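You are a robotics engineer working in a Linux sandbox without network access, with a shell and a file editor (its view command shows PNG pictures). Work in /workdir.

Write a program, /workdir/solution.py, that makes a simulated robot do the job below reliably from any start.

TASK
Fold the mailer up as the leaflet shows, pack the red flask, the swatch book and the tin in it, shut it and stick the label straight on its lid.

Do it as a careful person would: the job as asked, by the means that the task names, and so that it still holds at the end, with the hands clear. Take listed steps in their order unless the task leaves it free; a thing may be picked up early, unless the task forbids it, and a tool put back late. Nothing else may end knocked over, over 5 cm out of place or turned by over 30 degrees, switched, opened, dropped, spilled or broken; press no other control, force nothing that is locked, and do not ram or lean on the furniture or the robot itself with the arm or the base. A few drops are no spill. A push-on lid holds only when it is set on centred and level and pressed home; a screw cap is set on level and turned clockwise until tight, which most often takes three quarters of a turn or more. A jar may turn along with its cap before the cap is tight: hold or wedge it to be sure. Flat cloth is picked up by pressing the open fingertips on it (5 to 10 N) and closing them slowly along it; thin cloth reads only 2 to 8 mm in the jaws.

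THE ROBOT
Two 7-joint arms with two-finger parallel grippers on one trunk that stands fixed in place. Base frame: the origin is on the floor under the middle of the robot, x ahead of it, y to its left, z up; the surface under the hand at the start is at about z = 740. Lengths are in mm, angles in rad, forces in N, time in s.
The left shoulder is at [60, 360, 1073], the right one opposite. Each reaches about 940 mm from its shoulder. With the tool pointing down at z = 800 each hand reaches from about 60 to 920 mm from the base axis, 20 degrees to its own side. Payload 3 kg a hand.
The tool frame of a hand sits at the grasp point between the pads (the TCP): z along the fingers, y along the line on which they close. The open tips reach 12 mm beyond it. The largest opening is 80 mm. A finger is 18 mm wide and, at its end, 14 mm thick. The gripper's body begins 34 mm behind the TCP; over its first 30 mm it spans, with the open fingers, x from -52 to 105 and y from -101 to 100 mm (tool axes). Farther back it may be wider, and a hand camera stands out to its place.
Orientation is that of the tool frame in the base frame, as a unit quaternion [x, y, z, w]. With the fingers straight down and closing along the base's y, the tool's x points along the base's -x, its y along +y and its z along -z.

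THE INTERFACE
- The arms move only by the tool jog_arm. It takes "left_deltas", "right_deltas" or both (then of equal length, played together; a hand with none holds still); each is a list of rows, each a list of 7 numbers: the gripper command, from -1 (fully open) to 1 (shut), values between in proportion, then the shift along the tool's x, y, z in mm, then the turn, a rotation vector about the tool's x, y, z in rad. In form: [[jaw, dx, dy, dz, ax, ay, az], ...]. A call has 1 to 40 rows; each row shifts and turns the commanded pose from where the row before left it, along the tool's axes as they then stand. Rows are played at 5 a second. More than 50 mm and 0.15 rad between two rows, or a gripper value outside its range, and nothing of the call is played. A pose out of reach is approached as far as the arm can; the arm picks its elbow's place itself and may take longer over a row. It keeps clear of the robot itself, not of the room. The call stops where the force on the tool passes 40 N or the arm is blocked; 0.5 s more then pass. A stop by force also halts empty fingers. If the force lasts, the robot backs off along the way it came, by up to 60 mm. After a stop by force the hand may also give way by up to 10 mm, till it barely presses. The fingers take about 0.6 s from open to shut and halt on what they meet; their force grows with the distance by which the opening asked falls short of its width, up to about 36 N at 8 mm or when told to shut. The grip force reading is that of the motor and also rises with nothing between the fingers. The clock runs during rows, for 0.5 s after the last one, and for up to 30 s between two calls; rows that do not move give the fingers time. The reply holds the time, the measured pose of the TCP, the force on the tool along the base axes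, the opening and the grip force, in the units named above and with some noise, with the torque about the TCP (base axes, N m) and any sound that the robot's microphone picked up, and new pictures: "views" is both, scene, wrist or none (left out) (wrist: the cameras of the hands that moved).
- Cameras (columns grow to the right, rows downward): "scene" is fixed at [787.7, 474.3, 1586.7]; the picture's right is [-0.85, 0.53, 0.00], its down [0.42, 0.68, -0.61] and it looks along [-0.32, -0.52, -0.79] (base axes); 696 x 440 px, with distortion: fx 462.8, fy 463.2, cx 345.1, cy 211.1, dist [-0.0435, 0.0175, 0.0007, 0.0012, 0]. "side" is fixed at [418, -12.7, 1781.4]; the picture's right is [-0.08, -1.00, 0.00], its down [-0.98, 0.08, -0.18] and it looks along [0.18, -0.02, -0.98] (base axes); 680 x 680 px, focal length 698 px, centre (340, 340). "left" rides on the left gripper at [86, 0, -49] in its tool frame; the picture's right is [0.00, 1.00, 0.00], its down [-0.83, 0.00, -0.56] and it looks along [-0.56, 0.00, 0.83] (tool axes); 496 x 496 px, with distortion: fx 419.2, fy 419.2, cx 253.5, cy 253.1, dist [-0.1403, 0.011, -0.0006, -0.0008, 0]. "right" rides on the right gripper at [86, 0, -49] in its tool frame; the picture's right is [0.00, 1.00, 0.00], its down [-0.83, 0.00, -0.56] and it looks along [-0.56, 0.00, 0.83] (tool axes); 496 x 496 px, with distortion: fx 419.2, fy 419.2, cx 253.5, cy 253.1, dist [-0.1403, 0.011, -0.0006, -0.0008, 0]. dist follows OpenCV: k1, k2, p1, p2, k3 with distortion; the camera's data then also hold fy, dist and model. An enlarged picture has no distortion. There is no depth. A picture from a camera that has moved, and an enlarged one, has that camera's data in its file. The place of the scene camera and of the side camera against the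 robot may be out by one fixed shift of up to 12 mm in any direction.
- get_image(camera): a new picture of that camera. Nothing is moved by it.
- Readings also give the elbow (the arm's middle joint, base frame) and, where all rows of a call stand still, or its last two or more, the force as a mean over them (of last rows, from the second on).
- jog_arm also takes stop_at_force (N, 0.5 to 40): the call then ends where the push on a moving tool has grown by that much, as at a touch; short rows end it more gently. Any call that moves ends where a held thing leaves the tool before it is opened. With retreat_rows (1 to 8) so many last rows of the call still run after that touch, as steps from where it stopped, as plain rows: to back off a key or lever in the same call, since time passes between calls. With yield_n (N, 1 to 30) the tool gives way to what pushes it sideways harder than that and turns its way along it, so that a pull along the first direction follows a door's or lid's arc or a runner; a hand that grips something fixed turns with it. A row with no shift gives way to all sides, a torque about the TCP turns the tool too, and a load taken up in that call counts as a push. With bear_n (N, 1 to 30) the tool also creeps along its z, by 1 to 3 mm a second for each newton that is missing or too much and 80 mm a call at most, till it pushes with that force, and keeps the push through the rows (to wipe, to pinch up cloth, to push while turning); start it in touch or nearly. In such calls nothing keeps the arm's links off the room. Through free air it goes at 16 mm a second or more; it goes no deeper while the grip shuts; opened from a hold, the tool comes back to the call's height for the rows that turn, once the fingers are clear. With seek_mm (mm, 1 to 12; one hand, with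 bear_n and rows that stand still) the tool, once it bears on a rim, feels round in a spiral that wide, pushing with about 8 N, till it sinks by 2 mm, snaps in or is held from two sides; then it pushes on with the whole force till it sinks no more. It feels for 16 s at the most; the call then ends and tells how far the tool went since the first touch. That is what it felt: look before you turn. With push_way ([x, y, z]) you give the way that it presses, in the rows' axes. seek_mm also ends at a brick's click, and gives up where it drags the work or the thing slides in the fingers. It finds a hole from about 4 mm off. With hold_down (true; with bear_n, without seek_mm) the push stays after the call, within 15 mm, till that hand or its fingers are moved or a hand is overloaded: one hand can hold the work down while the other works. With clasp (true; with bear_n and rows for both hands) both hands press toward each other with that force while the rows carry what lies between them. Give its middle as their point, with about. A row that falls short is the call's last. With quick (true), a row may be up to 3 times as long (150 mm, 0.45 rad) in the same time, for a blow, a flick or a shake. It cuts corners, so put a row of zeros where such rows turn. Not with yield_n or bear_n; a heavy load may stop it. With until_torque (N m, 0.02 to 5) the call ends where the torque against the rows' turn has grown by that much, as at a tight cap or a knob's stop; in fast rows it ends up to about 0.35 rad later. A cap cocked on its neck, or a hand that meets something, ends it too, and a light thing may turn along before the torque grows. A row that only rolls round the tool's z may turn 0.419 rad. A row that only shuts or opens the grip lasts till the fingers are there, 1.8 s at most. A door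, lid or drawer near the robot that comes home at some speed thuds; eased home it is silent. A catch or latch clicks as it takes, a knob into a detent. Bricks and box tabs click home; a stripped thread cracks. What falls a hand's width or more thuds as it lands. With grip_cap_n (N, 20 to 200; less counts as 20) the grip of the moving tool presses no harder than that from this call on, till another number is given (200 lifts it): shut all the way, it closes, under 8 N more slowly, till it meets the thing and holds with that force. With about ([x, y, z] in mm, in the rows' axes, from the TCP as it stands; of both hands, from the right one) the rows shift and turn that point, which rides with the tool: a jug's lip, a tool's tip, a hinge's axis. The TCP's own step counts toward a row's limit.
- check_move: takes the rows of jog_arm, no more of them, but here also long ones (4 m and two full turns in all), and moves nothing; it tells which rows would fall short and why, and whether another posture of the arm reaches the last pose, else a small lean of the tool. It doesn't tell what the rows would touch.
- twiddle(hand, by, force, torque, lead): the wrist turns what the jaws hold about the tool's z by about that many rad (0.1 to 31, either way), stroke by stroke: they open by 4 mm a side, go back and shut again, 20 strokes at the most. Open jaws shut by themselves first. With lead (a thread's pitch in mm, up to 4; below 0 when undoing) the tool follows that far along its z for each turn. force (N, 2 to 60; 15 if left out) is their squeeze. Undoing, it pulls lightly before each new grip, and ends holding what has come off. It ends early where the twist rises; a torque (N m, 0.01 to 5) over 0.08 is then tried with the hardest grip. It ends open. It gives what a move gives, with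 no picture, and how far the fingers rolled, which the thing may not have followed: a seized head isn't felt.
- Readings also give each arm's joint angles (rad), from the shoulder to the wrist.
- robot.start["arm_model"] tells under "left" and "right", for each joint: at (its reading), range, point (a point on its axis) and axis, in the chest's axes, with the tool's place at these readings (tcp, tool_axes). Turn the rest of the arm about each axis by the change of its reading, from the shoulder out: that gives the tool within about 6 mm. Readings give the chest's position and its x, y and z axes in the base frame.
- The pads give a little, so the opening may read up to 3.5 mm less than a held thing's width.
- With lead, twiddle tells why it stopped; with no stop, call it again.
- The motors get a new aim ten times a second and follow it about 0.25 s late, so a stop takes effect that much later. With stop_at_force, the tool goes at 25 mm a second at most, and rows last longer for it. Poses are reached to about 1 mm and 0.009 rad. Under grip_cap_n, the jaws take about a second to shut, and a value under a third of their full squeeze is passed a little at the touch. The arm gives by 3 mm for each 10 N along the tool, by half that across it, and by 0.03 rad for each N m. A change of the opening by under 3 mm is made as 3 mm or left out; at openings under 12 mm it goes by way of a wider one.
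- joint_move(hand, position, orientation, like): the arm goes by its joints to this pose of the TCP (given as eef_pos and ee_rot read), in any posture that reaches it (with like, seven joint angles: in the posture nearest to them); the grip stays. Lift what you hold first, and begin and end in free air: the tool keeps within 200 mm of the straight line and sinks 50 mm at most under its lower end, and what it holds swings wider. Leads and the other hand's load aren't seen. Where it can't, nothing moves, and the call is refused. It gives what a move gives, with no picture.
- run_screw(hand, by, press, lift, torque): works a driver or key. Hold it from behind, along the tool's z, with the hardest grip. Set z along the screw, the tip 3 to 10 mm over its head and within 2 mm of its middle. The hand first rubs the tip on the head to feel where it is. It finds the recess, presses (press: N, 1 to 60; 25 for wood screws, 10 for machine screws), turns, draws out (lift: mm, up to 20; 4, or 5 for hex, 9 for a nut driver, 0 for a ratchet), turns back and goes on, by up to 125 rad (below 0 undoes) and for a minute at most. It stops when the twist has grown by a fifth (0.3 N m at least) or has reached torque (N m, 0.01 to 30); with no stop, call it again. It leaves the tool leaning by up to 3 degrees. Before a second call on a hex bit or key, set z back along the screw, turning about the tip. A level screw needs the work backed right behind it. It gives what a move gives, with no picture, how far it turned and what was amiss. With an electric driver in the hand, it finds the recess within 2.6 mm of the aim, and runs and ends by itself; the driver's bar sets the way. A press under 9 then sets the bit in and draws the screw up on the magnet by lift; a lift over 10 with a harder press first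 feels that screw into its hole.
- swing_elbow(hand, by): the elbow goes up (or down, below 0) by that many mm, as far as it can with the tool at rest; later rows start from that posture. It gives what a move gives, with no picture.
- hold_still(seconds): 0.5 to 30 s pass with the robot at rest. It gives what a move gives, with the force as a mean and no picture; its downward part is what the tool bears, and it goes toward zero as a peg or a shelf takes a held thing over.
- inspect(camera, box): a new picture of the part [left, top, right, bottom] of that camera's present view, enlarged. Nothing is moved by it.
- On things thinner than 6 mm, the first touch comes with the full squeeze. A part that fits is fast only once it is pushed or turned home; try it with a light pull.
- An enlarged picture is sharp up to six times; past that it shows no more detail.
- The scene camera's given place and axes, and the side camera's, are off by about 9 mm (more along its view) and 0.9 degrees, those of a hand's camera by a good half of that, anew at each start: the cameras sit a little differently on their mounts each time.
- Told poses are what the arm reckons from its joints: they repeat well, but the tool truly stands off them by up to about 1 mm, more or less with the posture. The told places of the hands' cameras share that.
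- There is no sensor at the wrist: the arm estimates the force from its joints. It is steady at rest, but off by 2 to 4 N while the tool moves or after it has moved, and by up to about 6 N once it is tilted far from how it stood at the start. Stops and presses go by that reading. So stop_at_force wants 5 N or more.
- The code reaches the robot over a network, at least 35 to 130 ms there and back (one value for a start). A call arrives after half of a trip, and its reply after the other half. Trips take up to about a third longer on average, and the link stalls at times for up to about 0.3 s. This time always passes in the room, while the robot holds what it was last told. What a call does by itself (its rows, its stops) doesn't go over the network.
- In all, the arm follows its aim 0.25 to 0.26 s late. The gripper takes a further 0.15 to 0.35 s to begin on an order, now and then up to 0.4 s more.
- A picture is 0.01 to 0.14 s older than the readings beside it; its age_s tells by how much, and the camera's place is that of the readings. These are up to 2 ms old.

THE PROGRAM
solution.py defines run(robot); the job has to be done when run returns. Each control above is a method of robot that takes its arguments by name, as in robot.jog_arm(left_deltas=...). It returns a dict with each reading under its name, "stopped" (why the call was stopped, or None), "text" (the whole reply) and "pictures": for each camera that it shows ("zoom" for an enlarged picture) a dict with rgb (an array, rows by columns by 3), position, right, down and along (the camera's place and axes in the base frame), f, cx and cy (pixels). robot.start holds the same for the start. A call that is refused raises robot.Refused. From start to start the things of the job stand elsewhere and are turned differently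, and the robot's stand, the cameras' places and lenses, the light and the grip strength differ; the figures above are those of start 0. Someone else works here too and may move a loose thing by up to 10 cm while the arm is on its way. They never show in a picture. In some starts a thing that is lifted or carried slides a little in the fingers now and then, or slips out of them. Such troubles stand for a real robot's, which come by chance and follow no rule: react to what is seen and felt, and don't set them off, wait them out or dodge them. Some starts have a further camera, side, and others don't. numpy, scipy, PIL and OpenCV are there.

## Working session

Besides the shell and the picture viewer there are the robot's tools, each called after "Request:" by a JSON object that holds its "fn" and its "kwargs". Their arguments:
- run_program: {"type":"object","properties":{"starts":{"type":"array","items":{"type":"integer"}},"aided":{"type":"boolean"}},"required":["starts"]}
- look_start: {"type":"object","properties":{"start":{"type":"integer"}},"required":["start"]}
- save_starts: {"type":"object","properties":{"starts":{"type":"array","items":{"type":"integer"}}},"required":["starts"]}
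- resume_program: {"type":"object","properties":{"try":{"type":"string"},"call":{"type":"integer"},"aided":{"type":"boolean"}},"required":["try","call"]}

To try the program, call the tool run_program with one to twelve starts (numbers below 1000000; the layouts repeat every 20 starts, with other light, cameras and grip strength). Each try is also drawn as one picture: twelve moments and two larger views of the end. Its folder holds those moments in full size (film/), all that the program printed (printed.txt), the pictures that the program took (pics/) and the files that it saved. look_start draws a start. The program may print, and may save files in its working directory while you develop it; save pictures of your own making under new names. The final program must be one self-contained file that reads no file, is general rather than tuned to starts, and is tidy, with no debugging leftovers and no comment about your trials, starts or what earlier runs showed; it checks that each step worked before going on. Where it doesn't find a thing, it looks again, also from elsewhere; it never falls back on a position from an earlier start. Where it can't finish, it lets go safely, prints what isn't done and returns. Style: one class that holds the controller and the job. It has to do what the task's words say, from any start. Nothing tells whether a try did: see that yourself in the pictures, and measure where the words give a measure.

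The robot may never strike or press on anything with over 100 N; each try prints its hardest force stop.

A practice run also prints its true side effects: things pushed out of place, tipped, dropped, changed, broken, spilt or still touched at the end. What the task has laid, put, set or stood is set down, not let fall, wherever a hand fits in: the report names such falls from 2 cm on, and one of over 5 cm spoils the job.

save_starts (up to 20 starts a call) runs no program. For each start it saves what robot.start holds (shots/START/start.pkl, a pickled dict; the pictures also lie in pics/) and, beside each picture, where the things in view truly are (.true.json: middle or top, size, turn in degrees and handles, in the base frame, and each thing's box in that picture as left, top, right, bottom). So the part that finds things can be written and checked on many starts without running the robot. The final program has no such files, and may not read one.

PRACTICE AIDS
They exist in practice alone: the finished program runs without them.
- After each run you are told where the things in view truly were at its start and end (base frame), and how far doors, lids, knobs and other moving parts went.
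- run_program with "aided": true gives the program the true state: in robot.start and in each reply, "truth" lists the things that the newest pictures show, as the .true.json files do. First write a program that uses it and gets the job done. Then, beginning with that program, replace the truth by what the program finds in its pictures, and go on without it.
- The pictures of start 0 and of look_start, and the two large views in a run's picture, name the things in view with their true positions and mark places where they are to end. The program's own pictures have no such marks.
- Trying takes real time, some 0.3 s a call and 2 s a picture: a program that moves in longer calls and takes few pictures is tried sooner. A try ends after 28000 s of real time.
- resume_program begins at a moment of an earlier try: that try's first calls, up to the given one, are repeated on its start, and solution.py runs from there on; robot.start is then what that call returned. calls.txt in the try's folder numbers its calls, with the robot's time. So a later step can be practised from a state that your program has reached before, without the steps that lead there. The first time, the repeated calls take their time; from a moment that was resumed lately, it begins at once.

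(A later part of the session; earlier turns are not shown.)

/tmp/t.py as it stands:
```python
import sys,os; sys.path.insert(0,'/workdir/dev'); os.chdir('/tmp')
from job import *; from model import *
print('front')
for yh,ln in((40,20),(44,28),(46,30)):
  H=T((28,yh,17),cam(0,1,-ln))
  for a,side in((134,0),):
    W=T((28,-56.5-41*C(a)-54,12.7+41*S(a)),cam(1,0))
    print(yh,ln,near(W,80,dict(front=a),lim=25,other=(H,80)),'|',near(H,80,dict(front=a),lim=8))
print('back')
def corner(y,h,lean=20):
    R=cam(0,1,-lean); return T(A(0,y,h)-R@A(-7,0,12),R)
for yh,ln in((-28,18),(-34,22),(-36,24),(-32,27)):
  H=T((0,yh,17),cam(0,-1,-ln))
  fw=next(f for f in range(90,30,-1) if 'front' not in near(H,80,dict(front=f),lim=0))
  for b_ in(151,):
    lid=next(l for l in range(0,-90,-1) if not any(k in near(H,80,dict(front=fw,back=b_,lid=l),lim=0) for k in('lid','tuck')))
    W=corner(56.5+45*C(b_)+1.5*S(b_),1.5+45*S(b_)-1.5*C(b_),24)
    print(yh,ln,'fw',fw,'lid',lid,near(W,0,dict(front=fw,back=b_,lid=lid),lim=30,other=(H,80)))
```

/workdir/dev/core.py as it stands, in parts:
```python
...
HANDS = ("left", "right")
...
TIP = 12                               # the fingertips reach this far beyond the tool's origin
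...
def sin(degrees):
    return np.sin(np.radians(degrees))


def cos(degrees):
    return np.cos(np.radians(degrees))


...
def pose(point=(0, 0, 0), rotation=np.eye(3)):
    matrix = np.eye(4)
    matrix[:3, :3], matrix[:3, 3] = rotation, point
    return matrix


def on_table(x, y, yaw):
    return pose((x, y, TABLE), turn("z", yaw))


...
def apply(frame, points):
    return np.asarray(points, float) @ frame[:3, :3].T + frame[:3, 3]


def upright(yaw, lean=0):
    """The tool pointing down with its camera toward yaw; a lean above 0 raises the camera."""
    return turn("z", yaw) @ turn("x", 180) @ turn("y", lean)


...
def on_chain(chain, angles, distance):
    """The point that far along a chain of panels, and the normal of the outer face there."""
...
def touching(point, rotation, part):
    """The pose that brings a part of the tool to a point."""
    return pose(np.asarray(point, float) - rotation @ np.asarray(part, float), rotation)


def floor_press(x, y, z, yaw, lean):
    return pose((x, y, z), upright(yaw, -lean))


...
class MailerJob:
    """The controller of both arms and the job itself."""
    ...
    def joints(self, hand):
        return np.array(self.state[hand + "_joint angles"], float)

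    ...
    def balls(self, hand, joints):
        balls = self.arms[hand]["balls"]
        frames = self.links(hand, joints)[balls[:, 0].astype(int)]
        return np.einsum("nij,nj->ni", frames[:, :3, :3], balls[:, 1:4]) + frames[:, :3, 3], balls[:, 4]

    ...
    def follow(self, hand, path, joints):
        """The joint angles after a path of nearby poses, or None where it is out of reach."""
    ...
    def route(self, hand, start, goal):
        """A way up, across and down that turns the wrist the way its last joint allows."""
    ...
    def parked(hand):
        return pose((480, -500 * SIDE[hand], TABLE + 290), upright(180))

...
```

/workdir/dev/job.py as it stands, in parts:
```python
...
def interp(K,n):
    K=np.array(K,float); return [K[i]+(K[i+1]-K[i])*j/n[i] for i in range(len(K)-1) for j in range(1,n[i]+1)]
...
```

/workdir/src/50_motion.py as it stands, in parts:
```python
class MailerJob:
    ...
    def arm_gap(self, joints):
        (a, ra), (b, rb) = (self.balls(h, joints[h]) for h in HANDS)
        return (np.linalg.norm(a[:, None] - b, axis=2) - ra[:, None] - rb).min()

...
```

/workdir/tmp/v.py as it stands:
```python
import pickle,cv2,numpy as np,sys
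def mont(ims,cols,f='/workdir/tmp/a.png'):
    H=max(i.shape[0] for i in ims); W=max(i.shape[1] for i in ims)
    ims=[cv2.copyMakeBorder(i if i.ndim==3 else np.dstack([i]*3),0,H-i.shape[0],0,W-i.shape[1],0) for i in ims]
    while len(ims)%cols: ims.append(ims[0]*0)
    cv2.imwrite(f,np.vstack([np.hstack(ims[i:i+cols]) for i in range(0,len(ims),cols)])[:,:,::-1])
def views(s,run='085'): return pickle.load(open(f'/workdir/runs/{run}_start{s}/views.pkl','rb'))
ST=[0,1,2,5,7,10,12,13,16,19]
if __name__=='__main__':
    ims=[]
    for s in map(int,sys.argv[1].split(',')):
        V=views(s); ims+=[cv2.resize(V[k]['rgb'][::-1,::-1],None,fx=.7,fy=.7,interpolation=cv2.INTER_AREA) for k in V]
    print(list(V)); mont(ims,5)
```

```bash
cd /workdir; cat runs/086_start18/log.txt | cut -c1-260; sed -n '38,70p' runs/086_start18/trace.txt | cut -c1-170; ls runs/086_start18; cat tmp/off.py
```

```text
== 0 finding the things (call 0, t=0)
== 1 the front wall (call 15, t=35)
[19] t=50 look q=0.92  |  err [-0.2 -1.4  0.2]
  front ('right', 'left', -28) [1. 0. 0.] [ 0. -0. -1.]
  ground 0.12
[42] t=118 look q=0.93  | fr=81 err [ 0.3 -2.1  0.2]
== 2 the back wall (call 42, t=118)
  bring [ 545.4   15.3 -149.2] -> [ 536.   80. -160.]
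[51] t=145 brought by left l:[-55 -57  36] F[0 1 1] o3 | fr=87 err [-0.6  1.3  0. ]
[57] t=156 look q=0.90  | fr=81 err [ 0.1 -1.3 -0.2]
  ground 0.3
  ~[70] right hand out of reach, approached as far as the arm can: row 32 (row 32: the arm would meet the other arm; short by 9.0 mm and 0.0 rad)
[70] t=192 TROUBLE a pose was out of reach l:[  0 -35  17] F[ 2 -2 20] o80 r:[  0  71 195] F[0 1 1] o0 | tu=4 li=38 ba=61 fr=73 err [-0.2 -2.3 -0.2]
== 2 the back wall (call 76, t=204)
[80] t=210 look q=0.88  | li=13 ba=20 fr=72 err [-0.5 -2.1  0.5]
  bring [ 536.3   80.8 -159.5] -> [ 536.   80. -160.]
[87] t=230 brought by left l:[-54 -57  35] F[ 0 -1  0] o3 | li=13 ba=21 fr=86 err [-1.6  0.4  0.5]
[93] t=242 look q=0.89  | li=13 ba=21 fr=81 err [-0.1 -1.8  0.3]
[98] t=253 TROUBLE the mailer was moved l:[  0 -25  99] F[ 1 -1  0] o80 r:[ -1 289  71] F[2 0 0] o0 | li=13 ba=21 fr=81 err [0.3 2.3 0.3]
[104] t=264 END | li=13 ba=21 fr=81 err [0.3 2.3 0.3]
{'red flask': ([513.0, 276.0, 749.0], 25.0, 0), 'swatch book': ([590.0, 340.0, 748.0], 2.0, 0), 'tin': ([415.0, 385.0, 749.0], -53.0, 0), 'label': ([451.0, -357.0, 815.0], -65.0, 0)}
[38] t=110 fold_front:1209 r:[-28  45  41] F[2 1 0] o80 | fr=81 rfe=-5 err [-1.4  0.5  0.2]
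[39] t=114 outlooks:813 | fr=81 rfe=-5 err [-1.4  0.5  0.2]
[40] t=114 outlooks:814 | fr=81 rfe=-5 err [-1.4  0.5  0.2]
[41] t=118 outlooks:813 | fr=81 err [-1.4  0.5  0.2]
[42] t=118 outlooks:814 | fr=81 err [-1.4  0.5  0.2]
[43] t=123 park:624 | fr=81 err [ 0.3 -2.1  0.2]
[44] t=126 park:624 | fr=81 err [ 0.3 -2.1  0.2]
[45] t=133 approach:837 l:[-87 -60 130] F[-2  0  1] o50 | fr=81 err [ 0.3 -2.1  0.2]
[46] t=133 approach:838 l:[-87 -60 130] F[-2  0  1] o50 | fr=81 err [ 0.3 -2.1  0.2]
[47] t=135 take_hold:1219 l:[-54 -59  36] F[0 0 0] o50 | fr=81 err [ 0.3 -2.1  0.2]
[48] t=137 take_hold:1220 l:[-54 -57  36] F[ 0 -1  0] o20 | fr=81 err [ 0.3 -2.1  0.2]
[49] t=139 take_hold:1221 l:[-54 -57  36] F[ 0 -1  0] o3 | fr=88 err [0.5 0.1 0.2]
[50] t=143 bring:1242 l:[ -89 -106   39] F[0 2 0] o3 | fr=86 err [-25.5 -59.  -10.8]
[51] t=145 bring:1244 l:[-55 -57  36] F[0 1 1] o3 | fr=87 err [-0.6  1.3  0. ]
[52] t=147 let_go:1226 l:[-55 -57  36] F[0 1 1] o40 | fr=81 err [-0.6  1.3  0. ]
[53] t=148 let_go:1227 l:[-55 -57  86] F[-1  1 -2] o40 | fr=81 err [-0.6  1.3  0. ]
[54] t=153 outlooks:813 | fr=81 err [-0.6  1.3  0. ]
[55] t=153 outlooks:814 | fr=81 err [-0.6  1.3  0. ]
[56] t=156 outlooks:813 | fr=81 err [-0.6  1.3  0. ]
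[57] t=156 outlooks:814 | fr=81 err [-0.6  1.3  0. ]
[58] t=160 park:624 | fr=81 err [ 0.1 -1.3 -0.2]
[59] t=164 approach:837 r:[ -1 290  70] F[ 1 -1  1] o0 | fr=81 err [ 0.1 -1.3 -0.2]
[60] t=164 approach:838 r:[ -1 290  70] F[ 1 -1  1] o0 | fr=81 err [ 0.1 -1.3 -0.2]
[61] t=168 approach:837 l:[  0 -25 100] F[0 1 0] o80 r:[  0 289  70] F[1 0 1] o0 | fr=81 err [ 0.1 -1.3 -0.2]
[62] t=168 approach:838 l:[  0 -25 100] F[0 1 0] o80 r:[  0 289  70] F[1 0 1] o0 | fr=81 err [ 0.1 -1.3 -0.2]
[63] t=171 fold_back:1277 l:[  1 -36  23] F[-1  1 -1] o80 r:[  0 289  70] F[1 0 2] o0 | fr=76 err [ 0.1 -1.3 -0.2]
[64] t=173 fold_back:1278 l:[  1 -35  17] F[ 3 -2 20] o80 r:[  0 289  70] F[ 1 -1  1] o0 | fr=73 err [ 0.1 -1.3 -0.2]
[65] t=175 feel_table:1178 l:[  1 -35  17] F[ 4 -2 21] o80 r:[  0 288  19] F[ 1 -1  1] o0 | fr=73 err [ 0.1 -1.3 -0.2]
[66] t=176 feel_table:1179 l:[  1 -35  17] F[ 3 -2 20] o80 r:[  0 288  12] F[ 2 -2  5] o0 | fr=73 err [ 0.1 -1.3 -0.2]
[67] t=179 fold_back:1281 l:[  1 -35  17] F[ 3 -2 20] o80 r:[  0 282  13] F[ 1  3 -1] o0 | fr=73 err [ 0.1 -1.3 -0.2]
[68] t=183 fold_back:1283 l:[  0 -35  17] F[ 3 -2 20] o80 r:[  0 234 135] F[1 5 1] o0 | tu=5 li=34 ba=10 fr=73 err [ 0.1 -1.3 -0.2]
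[69] t=185 fold_back:1284 l:[  0 -35  17] F[ 3 -2 21] o80 r:[  0 294  56] F[ 2 -1  1] o0 | li=12 fr=73 err [-0.2 -2.3 -0.2]
[70] t=192 fold_back:1287 l:[  0 -35  17] F[ 2 -2 20] o80 r:[  0  71 195] F[0 1 1] o0 | tu=4 li=38 ba=61 fr=73 err [-0.2 -2.3 -0.2]
calls.txt
film
film.png
log.txt
pics
printed.txt
solution.py
state0.pkl
state1.pkl
state2.pkl
trace.txt
v019_look.jpg
v042_look.jpg
v057_look.jpg
v070_trouble.jpg
v080_look.jpg
v093_look.jpg
v098_trouble.jpg
import sys; sys.path.insert(0,'/workdir/dev'); sys.path.insert(0,'/workdir/tmp')
from core import *
from v import *
import time
np.set_printoptions(precision=2,suppress=True,linewidth=200)
class Off(MailerJob):
    def __init__(s,st,run='085'):
        class R: start=pickle.load(open(f'/workdir/shots/{st%20}/start.pkl','rb'))
        super().__init__(R); s.V=views(st,run); s.known={t['name']:t for v in s.V.values() for t in v['truth']}
    def view(s,k):
        v=s.V[k]; s.cur=v
        for h in HANDS:
            s.state[h+'_eef_pos']=v['tools'][h][:3,3]; s.state[h+'_ee_rot']=Rotation.from_matrix(v['tools'][h][:3,:3]).as_quat(); s.state[h+'_joint angles']=v['joints'][h]; s.state[h+'_opening']=v['jaws'][h]
        return s.snap(v['hand'])
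    def call(s,c,**k): return {'pictures':{s.cur['hand']:s.cur}}
    def true_place(s):
        "least squares over all panel centres in the truth"
        m=s.known['mailer']; return vec(*m['centre'][:2],m['yaw'])
def draw(j,v,k=1):
    im=np.clip(v['rgb']*170,0,255).astype('uint8'); im[v['hidden']>0]//=2; im=cv2.resize(im,None,fx=k,fy=k,interpolation=cv2.INTER_CUBIC)
    idx,n,p,f=j.match_edges(v,j.camera(v),j.place,j.angles,3)
    for q,e in zip(p,f): cv2.circle(im,tuple(((q+.5)*k-.5).round().astype(int).tolist()),1,(0,255,0) if abs(e)<.7 else (255,255,0) if abs(e)<1.5 else (255,0,0),-1)
    return im
if __name__=='__main__':
  R=[]
  for st in ST:
    j=Off(st); t=time.time(); S=[j.view('sl'),j.view('sr')]; sc=j.find_blank(S); p0=j.place; t1=time.time()-t
    C=[j.view(k) for k in('al','bl','ar','br')]
    q=j.fit(S+C,{},(16,12,8,5,3,3),True); M,e=j.last_fit
    lv=[np.median(v['card'][cv2.erode(silhouette(j.camera(v),j.place,j.angles,1),np.ones((9,9)))>0]) for v in C]
    print(st,round(sc,2),p0-j.true_place(),j.place-j.true_place(),round(q,2),'mean',e[abs(e)<1.5].mean().round(2),'sd',e[abs(e)<1.5].std().round(2),j.mount['left'],j.mount['right'],np.array(lv),round(t1,1),round(time.time()-t,1))
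    i=0
    for v,m in zip(S+C,M):
        if any(v is c for c in C): R+=list(zip(m[0],e[i:i+len(m[0])]))
        i+=len(m[0])
  pickle.dump(R,open('/workdir/tmp/R.pkl','wb')); mont([draw(j,v) for v in S+C],3)
```

```bash
cd /workdir; cat > tmp/g.py <<'E'
import sys; sys.path.insert(0,'/workdir/dev')
from core import *
import pickle
np.set_printoptions(precision=1,suppress=True,linewidth=200)
class R: start=pickle.load(open('/workdir/shots/18/start.pkl','rb'))
j=MailerJob(R)
def reach(h,path):
    q=j.follow(h,j.route(h,j.aim[h],j.parked(h)),j.joints(h))
    return j.follow(h,j.route(h,j.parked(h),path[0])+path[1:],q)
def gap(J,F):
    (a,ra),(b,rb)=(j.balls(h,J[h]) for h in HANDS)
    D=np.linalg.norm(a[:,None]-b,axis=2)-ra[:,None]-rb
    la,lb=j.arms['left']['balls'][:,0],j.arms['right']['balls'][:,0]
    o=[]
    for p in range(2,7):
        for q in range(2,7):
            d=D[np.ix_(la==p,lb==q)]
            if d.min()<120:
                i,k=np.unravel_index(d.argmin(),d.shape); o.append((round(d.min()),p,q,apply(np.linalg.inv(F),a[la==p][i]).round(),apply(np.linalg.inv(F),b[lb==q][k]).round()))
    for x in sorted(o,key=lambda x:x[0]): print('  ',x)
def corner(y, z, lean=20): return touching((0, y, z), upright(90, -lean), (-7, 0, TIP))
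def swing(radius, angle): return corner(56.5 + radius * cos(angle) - 18 * sin(20), 1.5 + radius * sin(angle) - 18 * cos(20))
if __name__=='__main__':
  for place,a in(((536,80,-160),84),((536,80,-160),90),((545,15,-149),102)):
    F=on_table(*place); print(place,a,swing(200,a)[:3,3])
    gap({'left':reach('left',[F@floor_press(0,-36,17,-90,24)]),'right':reach('right',[F@swing(200,k) for k in range(6,a+1,6)])},F)
  F=on_table(343,-25,-86); print('front')
  gap({'left':reach('left',[F@pose((29,-164,233),upright(180))]),'right':reach('right',[F@floor_press(27,47,18,90,30)])},F)
E
python3 tmp/g.py; sed -n '70,74p' runs/086_start18/calls.txt | cut -c1-200
```

```text
(536, 80, -160) 84 [ -0.   81.9 192.4]
   (39, 4, 6, array([ 34., -16., 252.]), array([ 36., 103., 251.]))
   (57, 4, 5, array([ 34., -16., 252.]), array([  0., 123., 305.]))
   (62, 4, 4, array([ 60., -73., 346.]), array([ 81.,  71., 417.]))
   (103, 5, 6, array([ 75., -79., 224.]), array([ 72., 103., 251.]))
(536, 80, -160) 90 [ -0.   61.  193.5]
   (18, 4, 6, array([ 34., -16., 252.]), array([ 36.,  82., 252.]))
   (39, 4, 5, array([ 34., -16., 252.]), array([  0., 102., 306.]))
   (46, 4, 4, array([ 60., -73., 346.]), array([ 84.,  53., 417.]))
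   (83, 5, 6, array([ 75., -79., 224.]), array([ 72.,  82., 252.]))
   (117, 5, 5, array([ 75., -79., 224.]), array([  0., 102., 306.]))
(545, 15, -149) 102 [ -0.   19.4 189.1]
   (23, 4, 6, array([ 98., -59., 233.]), array([ 72.,  41., 247.]))
   (53, 4, 4, array([  78., -123.,  323.]), array([ 66.,  -3., 418.]))
   (61, 5, 6, array([ -0., -92., 143.]), array([  0.,  19., 189.]))
   (73, 4, 5, array([ 98., -59., 233.]), array([  0.,  60., 302.]))
   (82, 6, 6, array([  9., -87., 131.]), array([  0.,  19., 189.]))
   (109, 5, 5, array([   0., -120.,  206.]), array([  0.,  60., 302.]))
front
   (50, 6, 4, array([  28., -100.,  358.]), array([ 52.,  21., 381.]))
   (74, 5, 3, array([  28., -165.,  441.]), array([ 160., -125.,  561.]))
   (79, 5, 4, array([  28., -165.,  441.]), array([ 87.,   4., 446.]))
   (103, 6, 5, array([ 28., -93., 295.]), array([ 57.,  79., 239.]))
70 156.4 s get_image
71 160.1 s jog_arm
72 164.1 s jog_arm
73 164.2 s get_image
74 168.2 s jog_arm
```

View /workdir/runs/086_start18/v070_trouble.jpg

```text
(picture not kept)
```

```bash
cd /workdir; cat > tmp/g2.py <<'E'
import sys; sys.path.insert(0,'/workdir/tmp')
from g import *
for x,y in((430,0),(430,100),(430,200),(520,0),(520,100),(520,200),(600,100)):
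  o=[]
  for yaw in range(-100,-221,-10):
    F=on_table(x,y,yaw)
    L=reach('left',[F@floor_press(0,-36,17,-90,24)]); g=[]
    q=reach('right',[F@pose((0,289,12),upright(0)),F@pose((0,234,135),upright(0)),F@pose((0,295,55),upright(0)),F@swing(222,6)])
    def bend(angle):
        point, normal = on_chain(LID_CHAIN, (angle,), 45)
        return corner(*(point + 1.5 * normal), np.interp(angle, (90, 160), (28, 24)))
    if L is None or q is None: o.append('  --   '); continue
    for P in([swing(200,k) for k in range(6,103,6)],[swing(200,50),corner(240,30,28),corner(136,10,28),bend(90),bend(120),bend(155)]):
      m=999
      for p in P:
        q=j.follow('right',[F@p],q) if q is not None else None
        if q is None: m=-99; break
        m=min(m,j.arm_gap({'left':L,'right':q}))
      g.append(m)
    o.append('%3d/%3d'%tuple(g))
  print(x,y,' '.join(o))
print(list(range(-100,-221,-10)))
E
time python3 tmp/g2.py
```

```text
430 0  58/ 33  53/ 36  54/ 37  55/ 36  60/ 37 -28/-29 -28/ -7 -27/ 14 -27/ 30 -27/ 31   --      --      --   
430 100   --      --      --      --    -25/-16 -27/  4 -26/ 25 -26/ 30 -27/ 30 -99/-99   --      --      --   
430 200   --      --    -13/-50 -27/ -7 -25/  5 -24/ 28 -23/ 35 -23/ 35 -24/ 36 -99/-99   --      --      --   
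520 0   --      --     60/ 36  60/ 36  60/ 36  18/-13  -8/-39 -13/-27 -16/  3 -18/ 37 -21/ 37   --      --   
520 100   --      --      --    -25/-55 -27/-23 -27/-16 -26/ -1 -26/ 20 -26/ 32 -26/ 31 -99/-99   --      --   
520 200   --      --      --      --    -27/ -5 -27/ 13 -28/ 29 -28/ 29 -28/ 29 -27/ 29 -26/ 30 -99/-99   --   
600 100   --      --      --      --     11/-20  -6/-33 -12/-21 -16/ -1 -19/ 23 -22/ 37 -24/ 36 -26/ 33   --   
[-100, -110, -120, -130, -140, -150, -160, -170, -180, -190, -200, -210, -220]
real	0m8.202s
user	0m8.207s
sys	0m0.134s
```

```bash
cd /workdir; cat > tmp/g2.py <<'E'
import sys; sys.path.insert(0,'/workdir/tmp')
from g import *
def bend(angle):
    point, normal = on_chain(LID_CHAIN, (angle,), 45)
    return corner(*(point + 1.5 * normal), np.interp(angle, (90, 160), (28, 24)))
Y=list(range(-90,-201,-10))
print('       ',' '.join('%4d'%y for y in Y))
for x in (380,440,500,560,620):
 for y in(-150,-100,-50,0,50,100):
  o=[]
  for yaw in Y:
    F=on_table(x,y,yaw)
    L=reach('left',[F@floor_press(0,-36,17,-90,24)]); g=[]
    q=reach('right',[F@pose((0,289,12),upright(0)),F@pose((0,234,135),upright(0)),F@pose((0,295,55),upright(0)),F@swing(222,6)])
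    if L is None or q is None: o.append('  --'); continue
    m=999
    for p in [swing(200,k) for k in range(6,103,12)]+[swing(200,50),corner(240,30,28),corner(136,10,28),bend(90),bend(120),bend(155)]:
        q=j.follow('right',[F@p],q) if q is not None else None
        if q is None: m=-99; break
        m=min(m,j.arm_gap({'left':L,'right':q}))
    o.append('%4d'%m)
  print('%3d %4d'%(x,y),' '.join(o))
E
time python3 tmp/g2.py; cat tmp/t.py | head -40; python3 - <<'E'
import json,glob
for s in range(20):
    T={}
    for f in glob.glob(f'/workdir/shots/{s}/pics/*.true.json'):
        d=json.load(open(f)); d=d if isinstance(d,list) else d.get('things',d)
        for t in d: T[t['name']]=t
    print(s,*[(n[:4],*[int(v) for v in T[n]['centre'][:2]],int(T[n]['yaw'])) for n in ('mailer','label','red flask','swatch book','tin') if n in T])
E
```

```text
         -90 -100 -110 -120 -130 -140 -150 -160 -170 -180 -190 -200
380 -150   13   13   22   30   35   32   36   36   37   17   --   --
380 -100   15   23   25   31   37   37   36   36  -44   --   --   --
380  -50   22   36   36   36   37   36   37  -28  -28  -27   --   --
380    0   37   38   37   36   36   37  -28  -27  -27  -27  -47   --
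380   50   36   36   36   37   --   --  -28  -28  -26  -26   --  -27
380  100   --   37   --   --   --   --  -27  -25  -24  -25   --   --
440 -150   11   22   31   37   37   37   36   36   36   11   -7   --
440 -100   17   19   29   36   36   37   36   36  -13   -9   -8   --
440  -50   23   27   30   37   36   35   36  -51  -20  -19  -19  -43
440    0   --   29   35   37   36   36  -28  -29  -27  -26  -26   --
440   50   --   --   --   --   37  -28  -28  -27  -28  -28  -99   --
440  100   --   --   --   37   36  -28  -26  -27  -27  -27  -27   --
500 -150   --  -99   36   36   37   36   36   36   36    7    5    2
500 -100   --   --   36   37   37   36   36   36    2  -10   -2   -8
500  -50   --   --   35   39   37   36   36   -7  -26  -13  -12  -17
500    0   --   --   --   36   35   36  -31  -37  -18  -19  -21  -99
500   50   --   --   --   37   37    9  -28  -26  -25  -24  -25  -26
500  100   --   --   --   36  -44  -28  -28  -27  -27  -26  -27  -99
560 -150   --   --   --   --   37   37   37   36   36    9   -5   -3
560 -100   --   --   --   --   36   37   37   36   12   -5    0   -2
560  -50   --   --   --   --   36   37   37   14   -8   -8   -6  -12
560    0   --   --   --   --   36   37   12  -16  -15  -10  -15  -18
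560   50   --   --   --   --   37   10  -34  -25  -16  -18  -20  -23
560  100   --   --   --   --   --  -27  -30  -21  -22  -23  -23  -26
620 -150   --   --   --   --   --   37   37   37   36   13    0    7
620 -100   --   --   --   --   --   37   37   37   19    3    4    0
620  -50   --   --   --   --   --   37   37   25    3    0    0   -8
620    0   --   --   --   --   --   37   32    3   -5   -1   -9  -15
620   50   --   --   --   --   --   37    0  -13   -6  -10  -15  -19
620  100   --   --   --   --   --   --  -23  -17  -13  -17  -20  -22
from off import *
class P(Off):
    def in_reach(s,*a): return True
    def pick_up(s,n): return np.linalg.inv(s.grasps(n,s.things[n])[0][1])@on_table(*s.things[n])
    def carry(s,*a): pass
    def move(s,*a,**k): pass
    def grip(s,*a): pass
ims=[]
for st in ST:
    j=P(st); j.place,j.things,j.edge,j.room=pickle.load(open(f'map{st}.pkl','rb')); t0=time.time()
    for h in HANDS:
        q=j.follow(h,j.route(h,j.aim[h],j.parked(h)),j.joints(h)); j.state[h+'_joint angles']=q; j.aim[h]=j.parked(h)
    im=np.where(j.room[...,None]==0,(120,60,60),(200,200,200)).astype('uint8'); im[MAP[...,0]<j.edge]//=2; im=cv2.resize(im,None,fx=1.5,fy=1.5)
    px=lambda p:np.rint((np.asarray(p)[...,1::-1]-(-750,50))/5*1.5).astype(int)
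    def card(c):
        for q in px(placed(EDGES[::2],j.place,j.angles)): cv2.circle(im,tuple(q.tolist()),0,c,-1)
    def things(c):
        for n,p in j.things.items():
            x0,x1,y0,y1,_=footprint(n); cv2.polylines(im,[px(apply(on_table(*p),[(x0,y0,0),(x1,y0,0),(x1,y1,0),(x0,y1,0)]))],1,c)
    card((150,100,0)); things((0,0,0)); o=[]
    T0=dict(j.things); j.make_room(shifted(discs(FRONT_ZONE),j.place)); f=j.front_postures(); o.append(f'{f[1]} {f[2]} {f[3][:,0].round(1)} {f[3][:,2].round(2)}'); j.angles['front']=85
    lifter,A=j.place_for_back()
    for goal,zone,c in((A,discs(BACK_ZONE),(0,0,255)),(None,discs(EAR_ZONE,-1),(0,160,0)),(None,discs(SIDE_ZONE,1),(255,0,0)),(None,discs(SIDE_ZONE,-1),(0,160,160)),(None,discs(CLOSING_ZONE),(200,0,200))):
        goal=j.place_for(zone) if goal is None else goal; way=j.way_to(goal)
        sp=np.vstack([*shifted(j.card_discs(3),way),shifted(zone,goal)[0]]); j.make_room(sp); d=j.overlaps(sp)
        o.append(f"{goal.astype(int)} {d['fixed']:.0f}/{d['label']:.0f}"); j.place=goal; card(c); cv2.polylines(im,[px(way)],0,c)
        j.angles.update(back=85,lid=-12)
        if c==(255,0,0): j.angles.update({'right wall':90,'right top':82,'right lining':97,'right front ear':90,'right back ear':90})
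        if c==(0,160,160): j.angles.update({'left wall':90,'left top':82,'left lining':97,'left front ear':90,'left back ear':90})
    things((255,0,0)); print(st,j.edge,' | '.join(o),[n for n in T0 if T0[n] is not j.things[n]],round(time.time()-t0)); ims.append(im[::-1,::-1].copy()); cv2.putText(ims[-1],str(st),(5,20),0,.7,(255,255,0),2)
mont(ims,4)
0 ('mail', 556, -63, -123) ('labe', 671, -326, -122) ('red ', 471, 275, 169) ('swat', 657, 255, 120) ('tin', 552, 272, 171)
1 ('mail', 401, -75, -49) ('labe', 436, -345, -89) ('red ', 381, 247, -84) ('swat', 419, 427, -93) ('tin', 575, 234, 34)
2 ('mail', 415, -63, -100) ('labe', 554, -430, -94) ('red ', 492, 134, 63) ('swat', 478, 263, -120) ('tin', 306, 137, 10)
3 ('mail', 446, -42, -106) ('labe', 455, -382, -53) ('red ', 393, 159, 132) ('swat', 437, 349, 164) ('tin', 550, 257, -60)
4 ('mail', 432, -154, -79) ('labe', 509, -448, -61) ('red ', 437, 214, -77) ('swat', 513, 75, 156) ('tin', 394, 128, 77)
5 ('mail', 343, -25, -86) ('labe', 510, -332, -77) ('red ', 476, 262, -54) ('swat', 535, 368, 62) ('tin', 277, 300, -40)
6 ('mail', 372, -3, -82) ('labe', 320, -363, -101) ('red ', 372, 249, 68) ('swat', 538, 309, 114) ('tin', 430, 347, 151)
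7 ('mail', 386, 8, 150) ('labe', 461, -338, -77) ('red ', 307, 224, -104) ('swat', 574, 287, -22) ('tin', 411, 366, -27)
8 ('mail', 395, -37, -104) ('labe', 421, -436, -97) ('red ', 326, 192, -82) ('swat', 539, 206, -167) ('tin', 553, 74, -110)
9 ('mail', 481, 54, -94) ('labe', 544, -384, -53) ('red ', 348, 179, 140) ('swat', 406, 342, 98) ('tin', 611, 352, -1)
10 ('mail', 583, 22, -179) ('labe', 673, -353, -72) ('red ', 461, 173, 166) ('swat', 682, 219, 158) ('tin', 599, 242, -56)
11 ('mail', 490, -27, -103) ('labe', 506, -383, -75) ('red ', 548, 296, 57) ('swat', 666, 191, -134) ('tin', 761, 270, 21)
12 ('mail', 435, 68, 55) ('labe', 301, -288, -55) ('red ', 389, 490, -97) ('swat', 501, 354, -103) ('tin', 329, 327, -108)
13 ('mail', 552, 94, -100) ('labe', 555, -352, -113) ('red ', 508, 267, 2) ('swat', 584, 389, 172) ('tin', 742, 284, 12)
14 ('mail', 398, -25, -121) ('labe', 424, -334, -115) ('red ', 250, 207, -6) ('swat', 314, 291, 84) ('tin', 362, 210, 61)
15 ('mail', 340, -38, -90) ('labe', 498, -296, -93) ('red ', 578, 169, -79) ('swat', 379, 303, 18) ('tin', 633, 291, 9)
16 ('mail', 364, -5, -105) ('labe', 537, -234, -121) ('red ', 509, 312, -167) ('swat', 512, 443, 175) ('tin', 400, 291, 143)
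17 ('mail', 417, -7, -108) ('labe', 553, -294, -108) ('red ', 538, 257, -94) ('swat', 334, 380, -27) ('tin', 549, 364, -99)
18 ('mail', 542, 18, -149) ('labe', 451, -357, -65) ('red ', 513, 276, 25) ('swat', 590, 340, 2) ('tin', 415, 385, -53)
19 ('mail', 490, -49, -105) ('labe', 512, -343, -105) ('red ', 392, 253, 32) ('swat', 707, 218, 13) ('tin', 562, 371, 67)
real	0m23.239s
user	0m22.854s
sys	0m0.135s
```

```bash
cd /workdir; grep -rh -i "fall short\|check_move\|all .* rows" runs/*/log.txt runs/*/printed.txt 2>/dev/null | cut -c1-300 | sort | uniq | head -12; cat runs/08[0-3]*/printed.txt | head -20 | cut -c1-200; grep -n "F=\|place\|def setF\|def B" dev/lib.py | head
```

```text
130 -150 180 right hand would fall short: row 5, 6, 7, 8, 9 (row 5: the arm would meet the robot's body; short by 40.0 mm and 0.0 rad; no clear posture reaches the
130 -150 270 right hand would fall short: row 6, 8, 9, 10 (row 6: joint 2, 4 at its end (1 is at the shoulder); short by 31.0 mm and 0.105 rad; no clear posture re
130 0 180 right hand would fall short: row 10 (row 10: the arm would meet the robot's body; short by 4.0 mm and 0.0 rad; no clear posture reaches the last pose 
130 0 270 right hand would fall short: row 11 (row 11: the arm would meet the robot's body; short by 4.0 mm and 0.0 rad; no clear posture reaches the last pose 
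150 -150 180 right hand would fall short: row 5, 7, 8, 9 (row 5: the arm would meet the robot's body; short by 20.0 mm and 0.0 rad; no clear posture reaches the la
150 -150 270 right hand would fall short: row 8, 9, 10 (row 8: joint 2, 4 at its end (1 is at the shoulder); short by 48.0 mm and 0.0 rad; no clear posture reaches
150 0 180 right hand would fall short: row 9 (row 9: the arm would meet the robot's body; short by 4.0 mm and 0.0 rad; no clear posture reaches the last pose fr
150 0 270 right hand would fall short: row 11 (row 11: the arm would meet the robot's body; short by 4.0 mm and 0.0 rad; no clear posture reaches the last pose 
170 -150 180 right hand would fall short: row 6, 7, 8 (row 6: joint 2, 4 at its end (1 is at the shoulder); short by 30.0 mm and 0.0 rad; no clear posture reaches 
170 -150 270 right hand would fall short: row 8, 9, 10 (row 8: joint 2, 4 at its end (1 is at the shoulder); short by 31.0 mm and 0.0 rad; no clear posture reaches
170 0 180 right hand would fall short: row 9 (row 9: the arm would meet the robot's body; short by 4.0 mm and 0.0 rad; no clear posture reaches the last pose fr
170 0 270 right hand would fall short: row 11 (row 11: the arm would meet the robot's body; short by 4.0 mm and 0.0 rad; no clear posture reaches the last pose 
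35:    strict=True; carry=False; verbose=False; F=np.eye(4)
110:        m=s.known['mailer']; s.F=T([m['centre'][0],m['centre'][1],740],rot([0,0,1],m['yaw'])); return s.F
111:    def B(s,p,R): return s.F@T(p,R)
```

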